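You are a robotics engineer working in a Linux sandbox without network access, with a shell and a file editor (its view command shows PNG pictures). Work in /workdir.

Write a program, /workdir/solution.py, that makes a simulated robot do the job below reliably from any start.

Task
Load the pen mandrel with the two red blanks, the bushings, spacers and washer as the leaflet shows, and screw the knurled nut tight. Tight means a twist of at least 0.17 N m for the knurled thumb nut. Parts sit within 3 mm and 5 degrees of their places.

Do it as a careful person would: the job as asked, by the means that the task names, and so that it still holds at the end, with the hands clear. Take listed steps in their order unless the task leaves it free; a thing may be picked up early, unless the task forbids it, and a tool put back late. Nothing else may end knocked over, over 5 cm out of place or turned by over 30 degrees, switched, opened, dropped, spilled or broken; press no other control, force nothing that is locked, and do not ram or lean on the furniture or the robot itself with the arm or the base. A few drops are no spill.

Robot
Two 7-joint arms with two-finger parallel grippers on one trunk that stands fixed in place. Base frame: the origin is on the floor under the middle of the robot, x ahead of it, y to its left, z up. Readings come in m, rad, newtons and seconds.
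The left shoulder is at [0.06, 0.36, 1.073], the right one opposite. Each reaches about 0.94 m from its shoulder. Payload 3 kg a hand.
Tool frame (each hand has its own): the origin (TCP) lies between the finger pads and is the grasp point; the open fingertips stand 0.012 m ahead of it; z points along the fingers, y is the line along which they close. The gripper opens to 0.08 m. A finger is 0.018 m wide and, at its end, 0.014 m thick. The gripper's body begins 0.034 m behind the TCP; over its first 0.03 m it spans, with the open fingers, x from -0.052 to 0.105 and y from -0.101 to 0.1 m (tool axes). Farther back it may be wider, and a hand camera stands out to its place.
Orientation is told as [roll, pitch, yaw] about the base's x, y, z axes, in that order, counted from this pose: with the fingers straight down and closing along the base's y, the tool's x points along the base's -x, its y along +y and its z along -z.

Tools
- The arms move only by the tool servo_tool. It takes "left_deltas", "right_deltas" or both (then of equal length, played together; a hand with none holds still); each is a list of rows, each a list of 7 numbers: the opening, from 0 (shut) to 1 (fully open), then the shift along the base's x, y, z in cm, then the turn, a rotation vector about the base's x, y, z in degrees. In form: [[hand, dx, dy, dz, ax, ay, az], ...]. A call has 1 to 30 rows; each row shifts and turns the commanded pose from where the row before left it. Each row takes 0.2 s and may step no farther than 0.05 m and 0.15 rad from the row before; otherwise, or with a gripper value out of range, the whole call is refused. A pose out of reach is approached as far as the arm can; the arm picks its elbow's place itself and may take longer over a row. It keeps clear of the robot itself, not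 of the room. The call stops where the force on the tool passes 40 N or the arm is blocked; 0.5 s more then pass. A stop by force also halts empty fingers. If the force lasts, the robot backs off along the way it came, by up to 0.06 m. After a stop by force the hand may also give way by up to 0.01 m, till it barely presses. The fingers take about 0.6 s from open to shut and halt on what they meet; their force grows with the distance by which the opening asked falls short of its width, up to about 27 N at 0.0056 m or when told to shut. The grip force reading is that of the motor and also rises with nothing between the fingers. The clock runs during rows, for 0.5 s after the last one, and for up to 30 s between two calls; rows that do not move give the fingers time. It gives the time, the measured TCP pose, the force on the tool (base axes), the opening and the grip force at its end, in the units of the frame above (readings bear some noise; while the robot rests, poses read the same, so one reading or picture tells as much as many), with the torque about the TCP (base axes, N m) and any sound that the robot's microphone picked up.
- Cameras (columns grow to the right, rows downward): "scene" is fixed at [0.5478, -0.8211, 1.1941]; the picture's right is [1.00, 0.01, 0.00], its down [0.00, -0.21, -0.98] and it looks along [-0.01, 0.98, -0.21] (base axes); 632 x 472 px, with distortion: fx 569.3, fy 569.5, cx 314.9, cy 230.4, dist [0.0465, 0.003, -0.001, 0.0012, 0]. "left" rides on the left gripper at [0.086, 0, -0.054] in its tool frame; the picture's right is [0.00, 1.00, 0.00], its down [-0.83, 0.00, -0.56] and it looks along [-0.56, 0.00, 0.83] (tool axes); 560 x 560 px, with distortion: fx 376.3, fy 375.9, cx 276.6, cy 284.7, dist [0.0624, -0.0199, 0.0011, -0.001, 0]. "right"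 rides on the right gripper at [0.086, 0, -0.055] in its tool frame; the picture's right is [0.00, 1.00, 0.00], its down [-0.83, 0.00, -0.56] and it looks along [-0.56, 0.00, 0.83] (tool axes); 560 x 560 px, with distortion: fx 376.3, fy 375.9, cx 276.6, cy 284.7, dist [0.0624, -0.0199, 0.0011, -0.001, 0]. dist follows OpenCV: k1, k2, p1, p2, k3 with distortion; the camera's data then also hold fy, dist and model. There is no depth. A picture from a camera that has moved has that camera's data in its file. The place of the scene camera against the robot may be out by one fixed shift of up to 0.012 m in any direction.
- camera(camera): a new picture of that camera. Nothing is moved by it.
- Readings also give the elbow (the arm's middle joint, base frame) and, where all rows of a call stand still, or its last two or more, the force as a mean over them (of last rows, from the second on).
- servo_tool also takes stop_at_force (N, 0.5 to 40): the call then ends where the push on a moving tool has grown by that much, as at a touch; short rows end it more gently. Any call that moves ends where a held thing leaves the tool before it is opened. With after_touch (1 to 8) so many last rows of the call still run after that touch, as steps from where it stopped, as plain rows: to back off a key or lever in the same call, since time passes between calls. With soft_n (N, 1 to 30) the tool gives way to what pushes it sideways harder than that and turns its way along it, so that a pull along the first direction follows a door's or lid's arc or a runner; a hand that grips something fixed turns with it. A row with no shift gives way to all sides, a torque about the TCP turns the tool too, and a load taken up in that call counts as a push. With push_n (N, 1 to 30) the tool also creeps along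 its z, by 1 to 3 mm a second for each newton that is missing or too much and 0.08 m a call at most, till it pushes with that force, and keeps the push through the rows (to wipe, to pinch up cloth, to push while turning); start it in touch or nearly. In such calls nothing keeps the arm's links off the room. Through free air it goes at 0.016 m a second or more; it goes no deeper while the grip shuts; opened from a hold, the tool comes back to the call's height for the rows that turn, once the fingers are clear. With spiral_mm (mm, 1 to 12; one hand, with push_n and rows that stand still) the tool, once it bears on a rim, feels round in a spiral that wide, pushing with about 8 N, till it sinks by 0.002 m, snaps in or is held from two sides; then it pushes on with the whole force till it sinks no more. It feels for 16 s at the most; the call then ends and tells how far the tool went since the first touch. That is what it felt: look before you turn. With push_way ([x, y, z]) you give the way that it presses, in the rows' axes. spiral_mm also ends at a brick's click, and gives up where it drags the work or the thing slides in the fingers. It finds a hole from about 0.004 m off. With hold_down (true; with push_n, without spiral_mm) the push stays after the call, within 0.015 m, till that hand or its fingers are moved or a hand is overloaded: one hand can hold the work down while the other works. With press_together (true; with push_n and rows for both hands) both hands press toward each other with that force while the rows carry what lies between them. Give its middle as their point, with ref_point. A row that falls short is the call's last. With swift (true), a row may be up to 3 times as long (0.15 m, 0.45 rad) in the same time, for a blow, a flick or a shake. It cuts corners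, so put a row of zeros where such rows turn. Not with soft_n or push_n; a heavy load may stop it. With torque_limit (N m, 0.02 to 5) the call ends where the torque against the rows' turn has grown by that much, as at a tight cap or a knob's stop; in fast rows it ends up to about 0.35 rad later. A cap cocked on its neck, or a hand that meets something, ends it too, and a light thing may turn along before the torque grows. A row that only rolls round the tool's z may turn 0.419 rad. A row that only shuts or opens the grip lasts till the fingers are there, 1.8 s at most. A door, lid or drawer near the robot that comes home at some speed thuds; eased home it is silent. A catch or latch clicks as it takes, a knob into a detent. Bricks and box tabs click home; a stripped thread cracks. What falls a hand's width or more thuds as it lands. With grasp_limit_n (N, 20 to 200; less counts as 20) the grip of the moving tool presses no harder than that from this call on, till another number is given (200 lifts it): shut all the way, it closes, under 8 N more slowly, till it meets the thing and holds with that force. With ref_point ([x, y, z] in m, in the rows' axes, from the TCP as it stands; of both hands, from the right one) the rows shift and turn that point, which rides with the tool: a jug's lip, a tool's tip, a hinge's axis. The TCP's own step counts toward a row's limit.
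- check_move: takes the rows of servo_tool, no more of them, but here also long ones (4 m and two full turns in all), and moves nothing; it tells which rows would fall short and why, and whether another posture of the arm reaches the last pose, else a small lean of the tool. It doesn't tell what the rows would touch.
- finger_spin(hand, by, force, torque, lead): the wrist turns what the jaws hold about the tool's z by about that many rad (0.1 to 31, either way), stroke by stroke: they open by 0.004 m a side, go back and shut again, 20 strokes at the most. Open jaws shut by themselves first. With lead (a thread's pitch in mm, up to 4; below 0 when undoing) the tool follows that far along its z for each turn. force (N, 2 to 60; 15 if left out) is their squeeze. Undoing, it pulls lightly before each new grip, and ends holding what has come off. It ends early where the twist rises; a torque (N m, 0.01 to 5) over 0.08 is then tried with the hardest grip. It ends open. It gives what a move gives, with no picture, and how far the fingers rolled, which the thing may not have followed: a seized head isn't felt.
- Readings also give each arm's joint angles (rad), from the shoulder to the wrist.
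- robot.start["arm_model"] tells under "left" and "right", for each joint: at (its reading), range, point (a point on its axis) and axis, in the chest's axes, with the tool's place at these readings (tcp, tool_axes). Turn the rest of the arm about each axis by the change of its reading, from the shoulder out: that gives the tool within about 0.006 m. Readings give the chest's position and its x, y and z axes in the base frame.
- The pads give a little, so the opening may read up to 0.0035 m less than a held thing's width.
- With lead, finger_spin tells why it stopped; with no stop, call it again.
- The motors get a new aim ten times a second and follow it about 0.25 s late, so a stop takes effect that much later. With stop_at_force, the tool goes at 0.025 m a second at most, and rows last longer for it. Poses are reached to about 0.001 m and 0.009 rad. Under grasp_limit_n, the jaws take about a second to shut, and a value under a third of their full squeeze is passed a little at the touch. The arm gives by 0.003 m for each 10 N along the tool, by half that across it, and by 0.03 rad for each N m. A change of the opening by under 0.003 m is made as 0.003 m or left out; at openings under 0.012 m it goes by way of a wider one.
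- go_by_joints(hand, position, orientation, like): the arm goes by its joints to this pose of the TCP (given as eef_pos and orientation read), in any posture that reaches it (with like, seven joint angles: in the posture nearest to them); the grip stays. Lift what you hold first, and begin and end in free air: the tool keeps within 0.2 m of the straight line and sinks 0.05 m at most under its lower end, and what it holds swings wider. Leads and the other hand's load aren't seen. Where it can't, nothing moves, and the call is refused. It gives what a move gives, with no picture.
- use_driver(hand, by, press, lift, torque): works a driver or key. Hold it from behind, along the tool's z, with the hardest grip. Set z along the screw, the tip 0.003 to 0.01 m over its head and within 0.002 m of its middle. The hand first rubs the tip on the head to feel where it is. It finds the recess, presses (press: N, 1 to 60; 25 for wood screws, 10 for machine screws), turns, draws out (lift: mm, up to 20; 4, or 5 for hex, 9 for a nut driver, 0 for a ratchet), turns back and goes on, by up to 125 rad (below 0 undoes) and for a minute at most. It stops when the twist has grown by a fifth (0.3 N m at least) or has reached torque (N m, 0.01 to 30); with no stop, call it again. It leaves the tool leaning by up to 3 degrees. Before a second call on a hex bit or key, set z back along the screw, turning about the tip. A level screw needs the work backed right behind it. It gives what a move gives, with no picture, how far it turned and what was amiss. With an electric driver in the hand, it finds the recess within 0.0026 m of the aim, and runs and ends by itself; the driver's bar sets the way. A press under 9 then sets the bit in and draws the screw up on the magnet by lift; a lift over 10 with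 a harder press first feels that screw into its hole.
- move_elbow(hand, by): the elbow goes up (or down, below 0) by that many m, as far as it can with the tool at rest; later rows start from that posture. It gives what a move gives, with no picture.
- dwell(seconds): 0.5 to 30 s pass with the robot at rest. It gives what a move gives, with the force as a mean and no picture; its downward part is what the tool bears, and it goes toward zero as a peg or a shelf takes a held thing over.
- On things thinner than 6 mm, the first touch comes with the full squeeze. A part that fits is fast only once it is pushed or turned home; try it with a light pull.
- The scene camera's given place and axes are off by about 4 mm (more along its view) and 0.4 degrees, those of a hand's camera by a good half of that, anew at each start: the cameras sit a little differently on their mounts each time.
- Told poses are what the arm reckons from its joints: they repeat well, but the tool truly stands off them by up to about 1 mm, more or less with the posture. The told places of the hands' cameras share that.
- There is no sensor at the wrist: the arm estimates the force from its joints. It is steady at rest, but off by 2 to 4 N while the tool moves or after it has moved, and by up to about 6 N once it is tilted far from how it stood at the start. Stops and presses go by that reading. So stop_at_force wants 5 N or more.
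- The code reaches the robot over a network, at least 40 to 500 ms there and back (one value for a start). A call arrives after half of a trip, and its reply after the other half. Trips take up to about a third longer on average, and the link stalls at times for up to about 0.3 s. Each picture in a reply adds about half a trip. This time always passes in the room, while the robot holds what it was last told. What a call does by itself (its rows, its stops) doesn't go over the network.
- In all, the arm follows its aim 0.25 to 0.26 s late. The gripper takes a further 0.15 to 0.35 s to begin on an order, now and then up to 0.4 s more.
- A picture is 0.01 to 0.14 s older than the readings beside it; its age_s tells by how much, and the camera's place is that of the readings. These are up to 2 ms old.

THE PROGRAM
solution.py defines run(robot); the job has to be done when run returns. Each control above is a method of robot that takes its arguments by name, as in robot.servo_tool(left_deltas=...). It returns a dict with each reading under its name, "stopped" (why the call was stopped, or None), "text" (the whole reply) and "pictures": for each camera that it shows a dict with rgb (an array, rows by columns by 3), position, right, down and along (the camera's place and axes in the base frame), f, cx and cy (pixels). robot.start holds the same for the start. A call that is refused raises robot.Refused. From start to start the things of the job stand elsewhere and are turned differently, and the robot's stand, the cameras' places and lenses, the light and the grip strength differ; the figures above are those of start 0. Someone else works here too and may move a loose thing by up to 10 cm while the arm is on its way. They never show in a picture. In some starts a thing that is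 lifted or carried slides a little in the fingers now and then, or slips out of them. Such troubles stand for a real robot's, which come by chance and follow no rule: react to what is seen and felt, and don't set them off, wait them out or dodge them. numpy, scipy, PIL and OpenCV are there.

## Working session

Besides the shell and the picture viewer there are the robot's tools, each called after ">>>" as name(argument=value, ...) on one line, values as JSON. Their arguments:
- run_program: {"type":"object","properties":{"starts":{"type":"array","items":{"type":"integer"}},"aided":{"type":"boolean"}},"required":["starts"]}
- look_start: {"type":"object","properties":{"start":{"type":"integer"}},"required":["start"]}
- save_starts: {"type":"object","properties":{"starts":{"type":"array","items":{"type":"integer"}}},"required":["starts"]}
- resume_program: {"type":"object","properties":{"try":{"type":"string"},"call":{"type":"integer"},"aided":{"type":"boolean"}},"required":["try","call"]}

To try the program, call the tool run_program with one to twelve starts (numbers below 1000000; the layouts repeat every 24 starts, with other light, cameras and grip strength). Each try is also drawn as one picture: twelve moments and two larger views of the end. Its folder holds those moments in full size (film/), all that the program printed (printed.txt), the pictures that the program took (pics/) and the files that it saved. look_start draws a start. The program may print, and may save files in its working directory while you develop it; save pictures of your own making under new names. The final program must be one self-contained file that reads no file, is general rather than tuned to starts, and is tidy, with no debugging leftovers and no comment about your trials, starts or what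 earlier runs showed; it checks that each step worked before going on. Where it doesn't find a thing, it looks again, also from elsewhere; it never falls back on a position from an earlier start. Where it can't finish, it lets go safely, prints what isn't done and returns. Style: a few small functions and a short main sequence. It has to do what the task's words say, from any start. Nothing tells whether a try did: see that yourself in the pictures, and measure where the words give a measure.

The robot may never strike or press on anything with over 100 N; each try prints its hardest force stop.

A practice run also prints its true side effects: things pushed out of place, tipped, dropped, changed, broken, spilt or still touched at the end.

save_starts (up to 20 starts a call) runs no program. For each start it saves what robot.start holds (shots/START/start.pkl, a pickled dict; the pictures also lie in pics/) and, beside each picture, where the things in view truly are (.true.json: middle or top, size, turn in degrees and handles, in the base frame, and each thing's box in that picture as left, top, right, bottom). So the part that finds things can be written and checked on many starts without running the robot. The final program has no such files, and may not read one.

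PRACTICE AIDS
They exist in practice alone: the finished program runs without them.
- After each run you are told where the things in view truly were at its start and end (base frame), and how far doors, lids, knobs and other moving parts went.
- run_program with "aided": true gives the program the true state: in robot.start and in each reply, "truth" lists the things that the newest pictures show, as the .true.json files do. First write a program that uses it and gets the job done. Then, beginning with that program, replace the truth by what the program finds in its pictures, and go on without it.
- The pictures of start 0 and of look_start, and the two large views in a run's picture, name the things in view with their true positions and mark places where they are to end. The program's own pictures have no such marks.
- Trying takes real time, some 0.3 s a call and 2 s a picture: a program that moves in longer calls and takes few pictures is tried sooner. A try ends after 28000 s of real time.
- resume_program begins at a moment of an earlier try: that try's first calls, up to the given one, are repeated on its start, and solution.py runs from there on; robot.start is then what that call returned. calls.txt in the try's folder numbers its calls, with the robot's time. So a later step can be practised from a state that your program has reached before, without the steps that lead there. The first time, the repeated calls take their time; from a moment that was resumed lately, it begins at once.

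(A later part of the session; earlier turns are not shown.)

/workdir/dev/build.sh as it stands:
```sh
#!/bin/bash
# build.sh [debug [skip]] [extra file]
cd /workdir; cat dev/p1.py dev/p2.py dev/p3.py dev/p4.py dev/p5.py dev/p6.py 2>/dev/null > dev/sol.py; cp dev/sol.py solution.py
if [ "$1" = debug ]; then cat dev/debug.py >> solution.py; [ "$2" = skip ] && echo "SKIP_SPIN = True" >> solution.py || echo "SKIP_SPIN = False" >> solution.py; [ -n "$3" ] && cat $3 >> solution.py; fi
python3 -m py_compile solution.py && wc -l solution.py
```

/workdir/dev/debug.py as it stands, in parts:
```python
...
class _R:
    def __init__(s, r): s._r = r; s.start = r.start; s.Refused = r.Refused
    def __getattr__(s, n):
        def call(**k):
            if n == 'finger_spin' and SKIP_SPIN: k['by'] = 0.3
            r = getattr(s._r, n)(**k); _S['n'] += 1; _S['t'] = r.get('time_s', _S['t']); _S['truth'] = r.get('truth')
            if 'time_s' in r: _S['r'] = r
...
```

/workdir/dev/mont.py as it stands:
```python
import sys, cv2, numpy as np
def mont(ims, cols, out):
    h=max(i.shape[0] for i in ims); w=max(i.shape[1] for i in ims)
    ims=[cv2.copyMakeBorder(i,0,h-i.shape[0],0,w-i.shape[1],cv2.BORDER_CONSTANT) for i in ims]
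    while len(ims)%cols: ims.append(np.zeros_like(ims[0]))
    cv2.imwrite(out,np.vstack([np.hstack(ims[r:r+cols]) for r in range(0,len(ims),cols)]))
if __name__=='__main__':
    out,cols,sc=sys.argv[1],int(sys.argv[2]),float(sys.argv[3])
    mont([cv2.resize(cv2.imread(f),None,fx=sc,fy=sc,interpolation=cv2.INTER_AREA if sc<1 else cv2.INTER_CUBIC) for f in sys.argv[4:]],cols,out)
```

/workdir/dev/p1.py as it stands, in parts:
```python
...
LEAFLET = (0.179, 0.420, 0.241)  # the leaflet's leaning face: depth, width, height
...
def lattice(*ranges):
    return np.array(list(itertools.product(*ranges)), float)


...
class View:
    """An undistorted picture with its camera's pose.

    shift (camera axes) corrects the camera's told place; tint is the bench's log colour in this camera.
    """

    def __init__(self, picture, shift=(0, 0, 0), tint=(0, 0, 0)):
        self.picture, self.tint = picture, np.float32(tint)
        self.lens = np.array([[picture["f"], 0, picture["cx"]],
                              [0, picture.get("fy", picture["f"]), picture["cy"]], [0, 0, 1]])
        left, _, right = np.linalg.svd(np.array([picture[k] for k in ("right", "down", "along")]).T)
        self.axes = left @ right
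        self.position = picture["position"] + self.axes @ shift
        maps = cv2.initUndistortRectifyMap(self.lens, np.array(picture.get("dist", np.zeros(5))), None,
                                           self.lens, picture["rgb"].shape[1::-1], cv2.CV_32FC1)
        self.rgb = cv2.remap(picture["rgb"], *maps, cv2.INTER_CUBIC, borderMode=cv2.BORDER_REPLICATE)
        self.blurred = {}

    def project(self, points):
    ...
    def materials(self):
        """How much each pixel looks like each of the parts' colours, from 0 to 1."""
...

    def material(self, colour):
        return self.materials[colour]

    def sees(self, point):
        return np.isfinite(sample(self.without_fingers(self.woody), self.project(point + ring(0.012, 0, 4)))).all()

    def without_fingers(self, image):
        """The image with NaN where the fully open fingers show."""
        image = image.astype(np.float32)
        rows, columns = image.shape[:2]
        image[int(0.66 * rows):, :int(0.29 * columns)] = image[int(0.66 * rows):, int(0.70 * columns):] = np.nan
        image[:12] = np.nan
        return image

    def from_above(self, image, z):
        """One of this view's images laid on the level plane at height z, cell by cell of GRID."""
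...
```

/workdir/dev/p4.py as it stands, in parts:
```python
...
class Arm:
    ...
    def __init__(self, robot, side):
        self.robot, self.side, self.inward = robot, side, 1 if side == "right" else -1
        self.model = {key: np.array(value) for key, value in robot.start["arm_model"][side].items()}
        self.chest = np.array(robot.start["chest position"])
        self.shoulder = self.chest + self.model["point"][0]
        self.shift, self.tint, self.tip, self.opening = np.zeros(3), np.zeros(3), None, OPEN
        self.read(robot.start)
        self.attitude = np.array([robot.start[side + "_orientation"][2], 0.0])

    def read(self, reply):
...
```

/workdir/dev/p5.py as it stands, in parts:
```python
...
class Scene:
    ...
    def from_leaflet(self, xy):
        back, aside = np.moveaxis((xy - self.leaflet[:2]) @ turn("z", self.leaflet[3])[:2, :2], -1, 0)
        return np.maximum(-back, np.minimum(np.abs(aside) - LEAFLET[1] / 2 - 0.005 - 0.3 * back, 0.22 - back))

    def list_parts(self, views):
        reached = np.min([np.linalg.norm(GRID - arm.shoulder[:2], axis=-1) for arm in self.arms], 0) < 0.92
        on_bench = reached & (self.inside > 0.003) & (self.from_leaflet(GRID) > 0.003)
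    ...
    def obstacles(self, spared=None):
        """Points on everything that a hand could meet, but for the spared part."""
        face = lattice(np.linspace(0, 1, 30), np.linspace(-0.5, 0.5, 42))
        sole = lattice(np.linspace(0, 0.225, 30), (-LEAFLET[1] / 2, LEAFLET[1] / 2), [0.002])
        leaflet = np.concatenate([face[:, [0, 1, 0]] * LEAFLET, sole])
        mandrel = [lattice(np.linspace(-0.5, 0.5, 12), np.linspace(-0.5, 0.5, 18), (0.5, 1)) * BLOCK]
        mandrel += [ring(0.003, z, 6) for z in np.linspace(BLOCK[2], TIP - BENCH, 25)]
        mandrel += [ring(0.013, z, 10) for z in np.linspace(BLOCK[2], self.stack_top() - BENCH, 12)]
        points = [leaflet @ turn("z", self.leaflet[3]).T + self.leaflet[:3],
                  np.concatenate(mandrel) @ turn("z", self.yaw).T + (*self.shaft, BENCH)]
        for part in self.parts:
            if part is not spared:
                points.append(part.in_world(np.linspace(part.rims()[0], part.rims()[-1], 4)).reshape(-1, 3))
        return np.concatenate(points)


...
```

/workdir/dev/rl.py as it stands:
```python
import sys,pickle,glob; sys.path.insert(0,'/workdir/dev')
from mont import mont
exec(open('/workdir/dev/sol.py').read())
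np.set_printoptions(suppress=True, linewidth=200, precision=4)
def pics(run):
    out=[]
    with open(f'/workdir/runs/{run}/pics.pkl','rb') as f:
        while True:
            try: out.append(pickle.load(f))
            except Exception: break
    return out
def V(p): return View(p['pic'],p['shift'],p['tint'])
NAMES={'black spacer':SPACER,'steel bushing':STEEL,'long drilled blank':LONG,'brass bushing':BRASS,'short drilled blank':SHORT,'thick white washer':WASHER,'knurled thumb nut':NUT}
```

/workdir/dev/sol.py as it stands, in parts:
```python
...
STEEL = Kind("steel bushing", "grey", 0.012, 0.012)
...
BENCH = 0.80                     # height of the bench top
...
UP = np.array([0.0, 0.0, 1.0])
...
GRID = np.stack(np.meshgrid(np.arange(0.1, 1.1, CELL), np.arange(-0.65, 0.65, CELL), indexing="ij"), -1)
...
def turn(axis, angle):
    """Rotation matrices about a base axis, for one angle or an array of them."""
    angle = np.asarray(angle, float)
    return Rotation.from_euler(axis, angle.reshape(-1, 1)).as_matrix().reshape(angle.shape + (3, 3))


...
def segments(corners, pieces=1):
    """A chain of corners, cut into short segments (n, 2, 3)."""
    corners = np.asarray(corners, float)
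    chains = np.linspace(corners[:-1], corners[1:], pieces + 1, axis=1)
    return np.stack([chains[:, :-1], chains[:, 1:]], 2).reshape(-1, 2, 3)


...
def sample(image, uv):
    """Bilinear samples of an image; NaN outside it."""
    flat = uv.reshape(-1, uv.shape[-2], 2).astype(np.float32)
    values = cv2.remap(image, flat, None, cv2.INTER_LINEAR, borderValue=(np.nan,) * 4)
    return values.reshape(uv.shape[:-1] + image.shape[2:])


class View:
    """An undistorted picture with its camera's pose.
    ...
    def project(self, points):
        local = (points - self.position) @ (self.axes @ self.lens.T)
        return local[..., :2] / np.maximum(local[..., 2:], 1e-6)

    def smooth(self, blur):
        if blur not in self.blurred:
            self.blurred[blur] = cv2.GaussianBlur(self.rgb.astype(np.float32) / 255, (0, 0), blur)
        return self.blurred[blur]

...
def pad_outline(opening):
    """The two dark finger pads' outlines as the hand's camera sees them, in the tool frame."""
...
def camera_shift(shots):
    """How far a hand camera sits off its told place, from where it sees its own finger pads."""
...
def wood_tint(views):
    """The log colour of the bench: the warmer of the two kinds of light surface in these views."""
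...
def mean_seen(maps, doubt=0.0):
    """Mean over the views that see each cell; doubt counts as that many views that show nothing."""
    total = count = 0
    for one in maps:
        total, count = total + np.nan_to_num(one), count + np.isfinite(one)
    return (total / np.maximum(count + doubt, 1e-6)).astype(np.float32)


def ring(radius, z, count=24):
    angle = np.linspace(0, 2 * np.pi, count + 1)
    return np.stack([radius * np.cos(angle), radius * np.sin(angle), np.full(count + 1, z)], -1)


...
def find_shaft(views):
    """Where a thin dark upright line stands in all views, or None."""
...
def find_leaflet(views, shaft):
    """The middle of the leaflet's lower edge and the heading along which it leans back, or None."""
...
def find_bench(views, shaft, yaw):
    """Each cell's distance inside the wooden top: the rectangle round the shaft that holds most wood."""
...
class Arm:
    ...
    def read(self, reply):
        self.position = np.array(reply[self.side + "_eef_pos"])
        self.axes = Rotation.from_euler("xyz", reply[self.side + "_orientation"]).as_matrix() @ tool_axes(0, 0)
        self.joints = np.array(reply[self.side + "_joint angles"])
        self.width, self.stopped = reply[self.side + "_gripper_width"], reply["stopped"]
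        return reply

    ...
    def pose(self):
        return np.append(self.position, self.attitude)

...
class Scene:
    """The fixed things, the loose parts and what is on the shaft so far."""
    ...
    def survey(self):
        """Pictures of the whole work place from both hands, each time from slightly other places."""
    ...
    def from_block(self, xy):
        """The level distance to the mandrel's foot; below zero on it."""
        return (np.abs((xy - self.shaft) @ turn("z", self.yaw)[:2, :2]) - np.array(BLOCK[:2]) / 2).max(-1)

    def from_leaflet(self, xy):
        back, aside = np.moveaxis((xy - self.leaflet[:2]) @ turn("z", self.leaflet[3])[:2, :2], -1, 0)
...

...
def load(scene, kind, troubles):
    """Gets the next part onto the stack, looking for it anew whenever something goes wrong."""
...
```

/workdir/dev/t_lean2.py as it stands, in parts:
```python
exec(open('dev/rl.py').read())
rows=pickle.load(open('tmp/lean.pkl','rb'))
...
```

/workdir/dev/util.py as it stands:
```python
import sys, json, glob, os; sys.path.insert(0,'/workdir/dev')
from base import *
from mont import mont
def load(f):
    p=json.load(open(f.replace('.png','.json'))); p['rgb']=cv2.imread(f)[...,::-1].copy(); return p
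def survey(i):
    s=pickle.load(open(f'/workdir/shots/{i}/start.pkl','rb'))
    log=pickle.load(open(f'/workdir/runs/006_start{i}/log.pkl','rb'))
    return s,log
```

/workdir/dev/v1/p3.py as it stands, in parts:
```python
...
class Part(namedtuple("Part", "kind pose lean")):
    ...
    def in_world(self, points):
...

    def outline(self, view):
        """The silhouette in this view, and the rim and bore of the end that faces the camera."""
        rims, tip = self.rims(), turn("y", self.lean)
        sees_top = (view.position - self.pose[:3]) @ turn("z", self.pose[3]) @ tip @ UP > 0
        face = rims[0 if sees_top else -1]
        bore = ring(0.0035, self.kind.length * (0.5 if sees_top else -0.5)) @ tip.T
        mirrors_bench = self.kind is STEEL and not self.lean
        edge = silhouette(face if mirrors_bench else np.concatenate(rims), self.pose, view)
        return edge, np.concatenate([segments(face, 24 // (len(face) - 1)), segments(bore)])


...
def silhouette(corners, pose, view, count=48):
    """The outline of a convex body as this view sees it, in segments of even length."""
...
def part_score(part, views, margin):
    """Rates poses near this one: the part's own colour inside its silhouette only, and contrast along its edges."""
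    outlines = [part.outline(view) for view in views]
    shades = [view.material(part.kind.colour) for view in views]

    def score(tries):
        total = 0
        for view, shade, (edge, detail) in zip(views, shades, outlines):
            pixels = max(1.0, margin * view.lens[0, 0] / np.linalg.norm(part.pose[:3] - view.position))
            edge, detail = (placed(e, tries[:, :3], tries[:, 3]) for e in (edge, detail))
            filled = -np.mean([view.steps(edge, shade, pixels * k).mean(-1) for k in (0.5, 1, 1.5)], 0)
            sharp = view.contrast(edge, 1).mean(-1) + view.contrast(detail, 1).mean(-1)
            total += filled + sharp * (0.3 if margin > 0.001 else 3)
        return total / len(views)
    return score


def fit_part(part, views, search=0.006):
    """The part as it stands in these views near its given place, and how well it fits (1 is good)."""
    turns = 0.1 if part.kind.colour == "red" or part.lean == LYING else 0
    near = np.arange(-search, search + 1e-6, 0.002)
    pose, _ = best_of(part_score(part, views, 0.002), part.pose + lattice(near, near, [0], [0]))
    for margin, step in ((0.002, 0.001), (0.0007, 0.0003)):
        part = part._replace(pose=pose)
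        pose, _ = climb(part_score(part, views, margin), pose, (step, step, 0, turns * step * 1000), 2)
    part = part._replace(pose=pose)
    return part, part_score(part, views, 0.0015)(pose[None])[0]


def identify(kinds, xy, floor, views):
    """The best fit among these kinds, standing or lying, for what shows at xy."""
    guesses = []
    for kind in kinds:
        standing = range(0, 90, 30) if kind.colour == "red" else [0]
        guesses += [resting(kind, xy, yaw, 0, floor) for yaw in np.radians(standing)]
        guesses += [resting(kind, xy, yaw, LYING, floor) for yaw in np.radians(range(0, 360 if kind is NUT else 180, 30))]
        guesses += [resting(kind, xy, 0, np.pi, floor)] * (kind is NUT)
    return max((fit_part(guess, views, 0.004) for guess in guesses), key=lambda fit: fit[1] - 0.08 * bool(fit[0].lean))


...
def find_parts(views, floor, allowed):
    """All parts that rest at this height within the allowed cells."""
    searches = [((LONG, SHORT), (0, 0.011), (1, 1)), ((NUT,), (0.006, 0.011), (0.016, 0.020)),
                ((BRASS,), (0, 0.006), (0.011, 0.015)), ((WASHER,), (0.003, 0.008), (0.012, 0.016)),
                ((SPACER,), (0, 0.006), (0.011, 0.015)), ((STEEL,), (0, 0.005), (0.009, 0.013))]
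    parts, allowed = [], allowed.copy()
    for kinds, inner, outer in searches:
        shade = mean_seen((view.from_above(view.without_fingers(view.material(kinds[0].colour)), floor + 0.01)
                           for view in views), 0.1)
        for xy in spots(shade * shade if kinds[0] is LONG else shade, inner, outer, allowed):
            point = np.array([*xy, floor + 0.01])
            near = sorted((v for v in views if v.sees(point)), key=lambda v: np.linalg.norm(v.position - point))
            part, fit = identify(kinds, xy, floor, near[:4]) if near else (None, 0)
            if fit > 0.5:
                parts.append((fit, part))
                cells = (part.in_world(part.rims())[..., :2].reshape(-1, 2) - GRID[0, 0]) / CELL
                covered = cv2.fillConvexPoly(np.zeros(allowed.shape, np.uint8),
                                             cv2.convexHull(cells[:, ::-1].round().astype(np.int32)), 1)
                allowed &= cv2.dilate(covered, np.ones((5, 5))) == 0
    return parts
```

```bash
cd /workdir && python3 - <<'EOF'
import re
s=open('dev/p3.py').read()
s=s.replace('''    def outline(self, view):
        """The silhouette in this view, and the rim and bore of the end that faces the camera."""
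        rims, tip = self.rims(), turn("y", self.lean)
        sees_top = (view.position - self.pose[:3]) @ turn("z", self.pose[3]) @ tip @ UP > 0
        face = rims[0 if sees_top else -1]
        bore = ring(0.0035, self.kind.length * (0.5 if sees_top else -0.5)) @ tip.T
        mirrors_bench = self.kind is STEEL and not self.lean
        edge = silhouette(face if mirrors_bench else np.concatenate(rims), self.pose, view)
        return edge, np.concatenate([segments(face, 24 // (len(face) - 1)), segments(bore)])
''','''    def shows_top(self, view):
        return (view.position - self.pose[:3]) @ turn("z", self.pose[3]) @ turn("y", self.lean) @ UP > 0

    def circle(self, view, radius):
        """A circle on the end that faces the camera."""
        return ring(radius, self.kind.length * (0.5 if self.shows_top(view) else -0.5)) @ turn("y", self.lean).T

    def outline(self, view):
        """The silhouette in this view, and the rim and bore of the end that faces the camera."""
        rims = self.rims()
        face = rims[0 if self.shows_top(view) else -1]
        mirrors_bench = self.kind is STEEL and not self.lean
        edge = silhouette(face if mirrors_bench else np.concatenate(rims), self.pose, view)
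        return edge, np.concatenate([segments(face, 24 // (len(face) - 1)), segments(self.circle(view, 0.0035))])

    def hollow(self, view):
        """Whether the bore shows darker than the face round it, from -1 to 1."""
        bore, face = (sample(view.smooth(0.7), view.project(self.in_world(self.circle(view, radius)))).mean(-1)
                      for radius in (0.002, 0.0048))
        return np.nan_to_num(np.tanh(3 * np.log((face + 0.02) / (bore + 0.02)))).mean()
''')
s=s.replace('''    return part, part_score(part, views, 0.0015)(pose[None])[0]
''','''    return part, part_score(part, views, 0.0015)(pose[None])[0] + 0.25 * np.mean([part.hollow(view) for view in views])
''')
s=s.replace("key=lambda fit: fit[1] - 0.08 * bool(fit[0].lean))","key=lambda fit: fit[1])")
open('dev/p3.py','w').write(s)
EOF
dev/build.sh
cat > dev/t_survey.py <<'EOF'
# far-survey test on recorded runs: python3 dev/t_survey.py run...
exec(open('dev/rl.py').read())
import types,time
from collections import defaultdict
def surveys(P):
    out=[];i=0
    while i+8<=len(P):
        g=P[i:i+8]
        if all(abs(p['pos'][2]-1.15)<0.01 for p in g) and g[0]['side']==g[3]['side']!=g[4]['side']: out.append(g); i+=8
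        else: i+=1
    return out
F=defaultdict(list)
for run in sys.argv[1:]:
    P=pics(run); S=surveys(P)
    if not S: continue
    cal={p['side']:(p['shift'],p['tint']) for p in P if p['shift'].any()}
    if len(cal)<2:
        for side in ('left','right'):
            shots=[(View(p['pic']),pad_outline(p['width'])@p['axes'].T+p['pos']) for p in S[0] if p['side']==side]
            cal.setdefault(side,(camera_shift(shots),wood_tint([v for v,_ in shots])))
    sc=Scene([types.SimpleNamespace(shoulder=np.array([.06,y,1.07])) for y in (.36,-.36)])
    for n,g in enumerate(S[:3]):
        views=[View(p['pic'],*cal[p['side']]) for p in g]
        if n==0:
            sc.shaft=find_shaft(views); sc.leaflet=find_leaflet(views,sc.shaft); sc.yaw=round(sc.leaflet[3]/(np.pi/4))*np.pi/4; sc.inside=find_bench(views,sc.shaft,sc.yaw)
        T={(t['name'],tuple(np.round(t['centre'],2))):t for p in g for t in p['truth'] if t['name'] in NAMES}
        T=[t for t in T.values() if 0.79<t['centre'][2] and np.linalg.norm(sc.shaft-t['centre'][:2])>0.01]
        found=find_parts(views,BENCH,(sc.inside>.003)&(sc.from_leaflet(GRID)>.003)&(sc.from_block(GRID)>0)&(np.linalg.norm(GRID-(.06,0),axis=-1)<.92))
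        hit=[]
        for fit,pt in found:
            t=min(T,key=lambda t:np.linalg.norm(pt.pose[:2]-t['centre'][:2]),default=None); e=np.linalg.norm(pt.pose[:3]-t['centre'])*1000 if t else 99
            if e>5 or NAMES[t['name']] is not pt.kind: print(run,n,'FALSE',pt.kind.name,pt.pose.round(3),round(pt.lean,1),round(fit,2),t and t['name'],round(e)); continue
            hit.append(t['centre'])
            if abs(np.degrees(pt.lean)-t['tilt'])%180>20: print(run,n,'LEAN',pt.kind.name,round(pt.lean,1),t['tilt'],round(fit,2))
            F[pt.kind.name,bool(pt.lean)].append([fit,e])
        for t in T:
            if not any(np.linalg.norm(np.subtract(h,t['centre']))<.01 for h in hit): print(run,n,'MISSED',t['name'],t['centre'],t['tilt'])
for k,v in sorted(F.items()): print(k,len(v),np.min(v,0).round(2),np.mean(v,0).round(2),np.max(v,0).round(2))
EOF
(python3 dev/t_survey.py 012_start2 012_start6 013_start2 013_start6 009_start5 009_start9 009_start10 > tmp/o1.txt 2>&1 &) ; python3 dev/t_parts.py; sleep 45; cat tmp/o1.txt
```

```text
1047 solution.py
0 13 11.7
  BAD white washer [ 0.886 -0.095  0.808  1.934] 1.5707963267948966 0.53 brass bushing [168.2  61.9   2.5]
  BAD white washer [ 0.886 -0.095  0.808  1.934] 1.5707963267948966 0.52 brass bushing [168.   61.9   2.5]
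  BAD steel bushing [ 0.885 -0.097  0.806  1.782] 1.5707963267948966 0.54 brass bushing [166.5  60.    0. ]
  BAD steel bushing [ 0.886 -0.097  0.806  1.763] 1.5707963267948966 0.53 brass bushing [167.8  60.3   0. ]
1 9 10.4
2 10 14.9
  BAD steel bushing [ 0.869 -0.087  0.806  1.601] 1.5707963267948966 0.53 brass bushing [48.1 85.2  0. ]
3 10 13.4
  BAD steel bushing [ 0.642 -0.29   0.806  2.282] 1.5707963267948966 0.51 knurled thumb nut [-76.6 -91.7  -2. ]
4 13 14.0
  BAD white washer [ 1.001 -0.108  0.808  1.924] 1.5707963267948966 0.54 black spacer [149.6  -7.1   1.5]
  BAD white washer [ 0.952 -0.126  0.808  1.757] 1.5707963267948966 0.54 black spacer [100.5 -24.9   1.5]
  BAD white washer [ 0.951 -0.126  0.808  1.726] 1.5707963267948966 0.54 black spacer [100.3 -25.    1.5]
  BAD steel bushing [ 0.864 -0.315  0.806  0.   ] 0 0.57 black spacer [  12.6 -214.3   -1. ]
5 9 9.7
6 10 9.9
  BAD black spacer [ 1.087 -0.103  0.807  0.   ] 0 0.62 black spacer [284.9  -0.9   0. ]
7 9 9.4
8 9 15.6
9 10 11.1
  BAD steel bushing [ 0.83  -0.108  0.806  1.747] 1.5707963267948966 0.58 knurled thumb nut [152.3   8.3  -2. ]
10 10 12.6
  BAD black spacer [ 1.01  -0.155  0.806  0.247] 1.5707963267948966 1.04 black spacer [174.4 117.5  -0.5]
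11 12 15.8
  BAD steel bushing [ 0.897 -0.279  0.806  0.   ] 0 0.56 black spacer [  58.5 -174.3   -1. ]
  BAD steel bushing [ 0.952 -0.086  0.806  1.73 ] 1.5707963267948966 0.54 black spacer [113.5  19.1  -1. ]
  BAD steel bushing [ 1.002 -0.066  0.806  1.889] 1.5707963267948966 0.56 black spacer [163.5  39.   -1. ]
long blank       12 [0.82 0.49 0.07] [1.04 1.08 1.22] [1.19 1.92 2.68]
short blank      12 [0.86 0.49 0.11] [1.04 1.15 1.35] [1.22 1.83 4.58]
thumb nut        12 [1.05 0.73 0.  ] [1.21 1.5  0.  ] [1.38 2.78 0.  ]
brass bushing    12 [1.03 0.72 0.  ] [1.17 1.49 0.  ] [1.34 2.36 0.  ]
white washer     12 [0.88 0.68 0.  ] [1.06 1.76 0.  ] [1.16 3.22 0.  ]
black spacer     24 [0.95 0.47 0.  ] [1.05 1.43 0.  ] [1.26 2.92 0.  ]
steel bushing    24 [0.81 0.46 0.  ] [1.05 1.05 0.  ] [1.18 1.95 0.  ]
013_start2 1 FALSE short blank [ 0.766 -0.11   0.81  -0.026] 1.6 0.95 None 99
013_start2 1 FALSE long blank [0.476 0.301 0.81  0.897] 1.6 0.86 None 99
013_start2 1 FALSE thumb nut [ 0.693 -0.146  0.812  5.446] 1.6 0.99 None 99
013_start2 1 FALSE brass bushing [ 0.788 -0.159  0.806  0.   ] 0 1.26 None 99
013_start2 1 FALSE black spacer [0.653 0.054 0.806 0.332] 1.6 0.77 None 99
013_start2 1 FALSE steel bushing [ 0.707 -0.079  0.806  0.   ] 0 1.12 None 99
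013_start2 1 FALSE steel bushing [ 0.433  0.155  0.806 -0.066] 1.6 0.63 None 99
013_start2 2 FALSE long blank [0.475 0.301 0.81  0.882] 1.6 0.87 None 99
013_start2 2 FALSE short blank [ 0.766 -0.11   0.81  -0.023] 1.6 0.89 None 99
013_start2 2 FALSE thumb nut [ 0.693 -0.146  0.812  5.476] 1.6 1.12 None 99
013_start2 2 FALSE brass bushing [ 0.787 -0.159  0.806  0.   ] 0 1.25 None 99
013_start2 2 FALSE black spacer [0.653 0.054 0.806 0.357] 1.6 0.79 None 99
013_start2 2 FALSE steel bushing [ 0.706 -0.081  0.806  0.   ] 0 1.16 None 99
013_start2 2 FALSE steel bushing [ 0.434  0.155  0.806 -0.075] 1.6 0.63 None 99
009_start9 1 LEAN steel bushing 0 90 0.65
009_start10 1 FALSE thumb nut [ 0.643 -0.167  0.808  0.   ] 3.1 1.25 None 99
('black spacer', False) 16 [0.88 0.6 ] [1.07 1.96] [1.22 2.93]
('black spacer', True) 2 [0.8  1.25] [0.81 1.48] [0.83 1.71]
('brass bushing', False) 9 [1.03 0.87] [1.17 1.97] [1.28 2.52]
('brass bushing', True) 1 [0.86 1.39] [0.86 1.39] [0.86 1.39]
('long blank', False) 8 [0.94 0.37] [1.07 1.02] [1.14 2.21]
('long blank', True) 2 [0.82 1.36] [0.89 1.53] [0.96 1.7 ]
('short blank', False) 9 [0.88 0.18] [1.05 0.83] [1.15 1.62]
('short blank', True) 1 [0.95 1.06] [0.95 1.06] [0.95 1.06]
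('steel bushing', False) 18 [0.65 0.09] [1.01 0.83] [1.18 2.03]
('thumb nut', False) 11 [1.1  0.94] [1.22 1.9 ] [1.37 2.89]
('thumb nut', True) 1 [0.83 2.25] [0.83 2.25] [0.83 2.25]
('white washer', False) 11 [0.93 1.13] [1.08 2.  ] [1.18 3.42]
('white washer', True) 1 [0.76 0.51] [0.76 0.51] [0.76 0.51]
```

```bash
cd /workdir && cat > /tmp/a.py <<'EOF'
import sys,time,pickle,json; sys.path.insert(0,'dev')
import util as U
exec(open('dev/sol.py').read())
R=pickle.load(open('tmp/fixed.pkl','rb'))
for i in range(12):
    sh,p,lf=R[i]
    T=[t for t in json.load(open(f'shots/{i}/pics/000_scene.true.json'))['things'] if 'leaf' not in t['name']]
    loc=np.array([(np.array(t['centre'][:2])-p)@turn('z',lf[3])[:2,:2] for t in T])
    print(i,p.round(3),np.degrees(lf[3]).round(),len(T),loc.min(0).round(2),loc.max(0).round(2))
s,log=U.survey(10); sh,p,lf=R[10]
views=[View(l[4],*sh[l[0]]) for l in log]
ims=[]
for v in views:
    im=v.rgb[...,::-1].copy(); u=v.project(np.array([1.01,-0.155,0.806])).round().astype(int); cv2.circle(im,tuple(map(int,u)),20,(0,0,255)); ims.append(cv2.resize(im,None,fx=.7,fy=.7))
U.mont(ims[:8],4,'tmp/a.png')
EOF
python3 /tmp/a.py
```

```text
0 [0.6   0.036] 47.0 9 [-0.06 -0.22] [0.01 0.26]
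1 [0.532 0.108] 40.0 9 [-0.08 -0.35] [0.1  0.28]
2 [0.602 0.036] 48.0 9 [-0.08 -0.3 ] [0.04 0.18]
3 [0.75 0.1 ] 3.0 9 [-0.07 -0.31] [0.01 0.16]
4 [0.67  0.036] 45.0 9 [-0.09 -0.22] [0.03 0.29]
5 [0.566 0.072] 49.0 9 [-0.09 -0.29] [0.02 0.14]
6 [0.636 0.002] 44.0 9 [-0.08 -0.31] [0.14 0.22]
7 [0.53  0.108] 47.0 9 [-0.09 -0.18] [0.11 0.25]
8 [0.636 0.072] 41.0 9 [-0.1  -0.34] [0.03 0.2 ]
9 [0.532 0.034] 46.0 9 [-0.09 -0.31] [0.11 0.26]
10 [ 0.564 -0.07 ] 44.0 9 [-0.08 -0.33] [0.06 0.24]
11 [0.706 0.068] 40.0 9 [-0.07 -0.22] [0.07 0.26]
```

View /workdir/tmp/a.png

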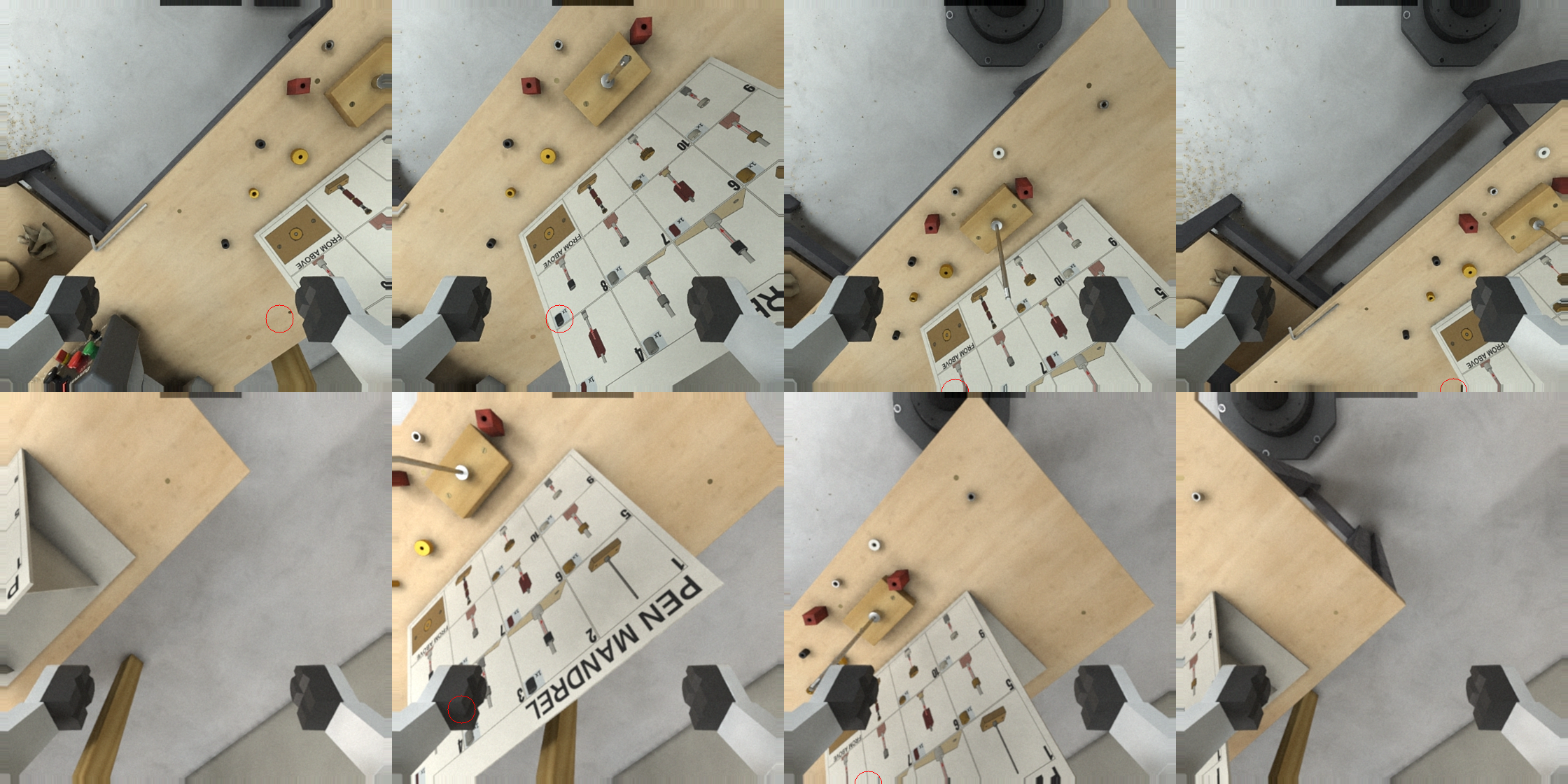

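```bash
cd /workdir && python3 - <<'EOF'
def sub(f,a,b,n=1):
    s=open(f).read(); assert a in s,(f,a); open(f,'w').write(s.replace(a,b) if n==0 else s.replace(a,b,n))
sub('dev/p1.py','''        self.blurred = {}
''','''        self.blurred, self.hidden = {}, np.zeros(self.rgb.shape[:2], np.uint8)
        rows, columns = self.hidden.shape
        self.hidden[:12] = 1
        self.hidden[int(0.66 * rows):, np.r_[:int(0.29 * columns), int(0.70 * columns):columns]] = 1
''')
sub('dev/p1.py','''    shift (camera axes) corrects the camera's told place; tint is the bench's log colour in this camera.
''','''    shift (camera axes) corrects the camera's told place; tint is the bench's log colour in this camera.
    hidden marks the pixels that are of no use: at first those of the open gripper.
''')
sub('dev/p1.py','''    def material(self, colour):
        return self.materials[colour]

    def sees(self, point):
        return np.isfinite(sample(self.without_fingers(self.woody), self.project(point + ring(0.012, 0, 4)))).all()

    def without_fingers(self, image):
        """The image with NaN where the fully open fingers show."""
        image = image.astype(np.float32)
        rows, columns = image.shape[:2]
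        image[int(0.66 * rows):, :int(0.29 * columns)] = image[int(0.66 * rows):, int(0.70 * columns):] = np.nan
        image[:12] = np.nan
        return image
''','''    def hide(self, points):
        """Marks the pixels of a convex body, given by many points on it."""
        uv = self.project(points[(points - self.position) @ self.axes[:, 2] > 0.02])
        if len(uv):
            cv2.fillConvexPoly(self.hidden, cv2.convexHull(uv.round().astype(np.int32)), 1)

    def masked(self, image):
        return np.where(self.hidden, np.nan, image).astype(np.float32)

    def sees(self, point):
        return np.isfinite(sample(self.masked(self.woody), self.project(point + ring(0.006, 0, 4)))).all()
''')
for f in ('p2','p3'):
    s=open(f'dev/{f}.py').read().replace('without_fingers','masked').replace('view.material(part.kind.colour)','view.materials[part.kind.colour]').replace('view.material(kinds[0].colour)','view.materials[kinds[0].colour]'); open(f'dev/{f}.py','w').write(s)
sub('dev/p3.py','''        shade = mean_seen((view.from_above(view.masked(view.materials[kinds[0].colour]), floor + 0.01)
                           for view in views), 0.1)
''','''        shade = mean_seen((v.from_above(v.masked(v.materials[kinds[0].colour]), floor + 0.01) for v in views), 0.1)
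''')
sub('dev/p5.py','''np.abs(aside) - LEAFLET[1] / 2 - 0.005 - 0.3 * back, 0.22 - back))

    def list_parts(self, views):
''','''np.abs(aside) - LEAFLET[1] / 2 - 0.005, 0.25 - back))

    def leaflet_points(self):
        face = lattice(np.linspace(0, 1, 30), np.linspace(-0.5, 0.5, 42))[:, [0, 1, 0]] * LEAFLET
        sole = lattice(np.linspace(0, 0.225, 30), (-LEAFLET[1] / 2, LEAFLET[1] / 2), [0.002])
        return np.concatenate([face, sole]) @ turn("z", self.leaflet[3]).T + self.leaflet[:3]

    def list_parts(self, views):
        for view in views:
            view.hide(self.leaflet_points())
''')
sub('dev/p5.py','''        face = lattice(np.linspace(0, 1, 30), np.linspace(-0.5, 0.5, 42))
        sole = lattice(np.linspace(0, 0.225, 30), (-LEAFLET[1] / 2, LEAFLET[1] / 2), [0.002])
        leaflet = np.concatenate([face[:, [0, 1, 0]] * LEAFLET, sole])
''','')
sub('dev/p5.py','''        points = [leaflet @ turn("z", self.leaflet[3]).T + self.leaflet[:3],
                  np.concatenate(mandrel) @ turn("z", self.yaw).T + (*self.shaft, BENCH)]
''','''        points = [self.leaflet_points(), np.concatenate(mandrel) @ turn("z", self.yaw).T + (*self.shaft, BENCH)]
''')
sub('dev/t_survey.py',"        T={(t","        for v in views: v.hide(sc.leaflet_points())\n        T={(t")
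EOF
dev/build.sh debug skip; grep -n "LAID" -A12 runs/013_start6/dbg.txt | cut -c1-600 | head -30; sed -n 215,225p runs/013_start6/calls.txt | cut -c1-200
```

```text
1118 solution.py
195:[221 521.1] LAID
196-[251 573.1]   fit_part = (<long blank [0.545  0.1488 0.826 ] 27.2 lean 0> 0.451)
197-[251 573.1]   fit_part = (<long blank [0.545  0.1488 0.826 ] 27.4 lean 0> 0.451)
198-[251 573.1]   fit_part = (<long blank [0.5449 0.1488 0.826 ] 27.5 lean 0> 0.452)
199-[251 573.1]   fit_part = (<long blank [0.545  0.1494 0.81  ] 29.2 lean 90> 0.611)
200-[251 573.1]   fit_part = (<long blank [0.5451 0.1495 0.81  ] 29.6 lean 90> 0.603)
201-[251 573.1]   fit_part = (<long blank [0.5451 0.1494 0.81  ] 29.5 lean 90> 0.606)
202-[251 573.1]   fit_part = (<long blank [0.5566 0.1558 0.81  ] 29.6 lean 90> 0.585)
203-[251 573.1]   fit_part = (<long blank [0.5494 0.1407 0.81  ] 126.0 lean 90> 0.204)
204-[251 573.1]   fit_part = (<long blank [0.5566 0.1559 0.81  ] 209.7 lean 90> 0.592)
205-[251 573.1]   fit_part = (<short blank [0.5443 0.1486 0.819 ] 27.5 lean 0> 0.465)
206-[251 573.1]   fit_part = (<short blank [0.55   0.1522 0.819 ] 29.9 lean 0> 0.429)
207-[251 573.1]   fit_part = (<short blank [0.5442 0.1486 0.819 ] 27.2 lean 0> 0.463)
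215 504.6 s servo_tool
216 509.8 s servo_tool
217 511.3 s go_by_joints
218 514.2 s servo_tool
219 517.3 s servo_tool
220 519.8 s servo_tool
221 521.1 s servo_tool
222 524.4 s servo_tool
223 530.1 s servo_tool
224 531.8 s go_by_joints
225 533.5 s go_by_joints
```

```bash
cd /workdir && python3 - <<'EOF'
def sub(f,a,b,n=1):
    s=open(f).read(); assert a in s,(f,a); open(f,'w').write(s.replace(a,b) if n==0 else s.replace(a,b,n))
sub('dev/debug.py','''    def __init__(s, r): s._r = r; s.start = r.start; s.Refused = r.Refused
''','''    def __init__(s, r):
        s._r = r; s.start = dict(r.start); s.Refused = r.Refused
        if 'arm_model' not in s.start:
            s.start.update(r.dwell(seconds=0.5)); s.start['arm_model'] = _pk.load(open('/workdir/shots/0/start.pkl', 'rb'))['arm_model']
''')
sub('dev/p4.py','''        self.attitude = np.array([robot.start[side + "_orientation"][2], 0.0])
''','''        _, pitch, yaw = robot.start[side + "_orientation"]
        self.attitude = np.array([yaw, -pitch])
''')
EOF
cat > dev/ed.py <<'EOF'
def sub(f,a,b,n=1):
    f='/workdir/dev/'+f+'.py'; s=open(f).read(); assert a in s,(f,a); open(f,'w').write(s.replace(a,b) if n==0 else s.replace(a,b,n))
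EOF
dev/build.sh debug skip
```

```text
1122 solution.py
```

>>> resume_program(try="013_start6", call=225, aided=true)

```text
start 6: the program ran to its end; ended at 1437 s after 457 calls; force stops 0; side effects: mandrel bushing on the floor; mandrel spacer on the floor; picture: runs/014_start6/film.png
truly, at the start (base frame, m): black spacer middle [0.806, -0.267, 0.807], turned -76.0 degrees; steel bushing middle [0.584, 0.26, 0.806], turned -174.0 degrees; long drilled blank middle [0.574, 0.087, 0.826], turned 10.0 degrees; brass bushing middle [0.751, -0.134, 0.806], turned -138.0 degrees; short drilled blank middle [0.448, 0.129, 0.819], turned -172.0 degrees; steel bushing middle [0.521, 0.066, 0.806], turned 43.0 degrees; black spacer middle [0.802, -0.102, 0.807], turned 40.0 degrees; thick white washer middle [0.74, -0.19, 0.804], turned 13.0 degrees; knurled thumb nut middle [0.65, -0.126, 0.808], turned -52.0 degrees
truly, at the end (base frame, m): 
truly, parts that move: start button slides from 0 (shut) to 4 (open) mm: -0 at the start, -0 to -0 on the way, -0 at the end; direction switch turns from 0 (shut) to 80 (open) degrees: 0 at the start, 0 to 0 on the way, 0 at the end; stop button slides from 0 (shut) to 4 (open) mm: -0 at the start, -0 to -0 on the way, -0 at the end; speed dial turns from 0 (shut) to 270 (open) degrees: 60 at the start, 60 to 60 on the way, 60 at the end; main switch turns from 0 (shut) to 90 (open) degrees: 90 at the start, 90 to 90 on the way, 90 at the end
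Trying again: the steel bushing did not go onto the shaft
Trying again: the steel bushing did not go onto the shaft
Trying again: no hand has room to take the steel bushing
Trying again: no hand has room to take the steel bushing
Trying again: no hand has room to take the steel bushing
Trying again: no hand has room to take the steel bushing
Trying again: no hand has room to take the steel bushing
Not done: the steel bushing is not on the mandrel
```

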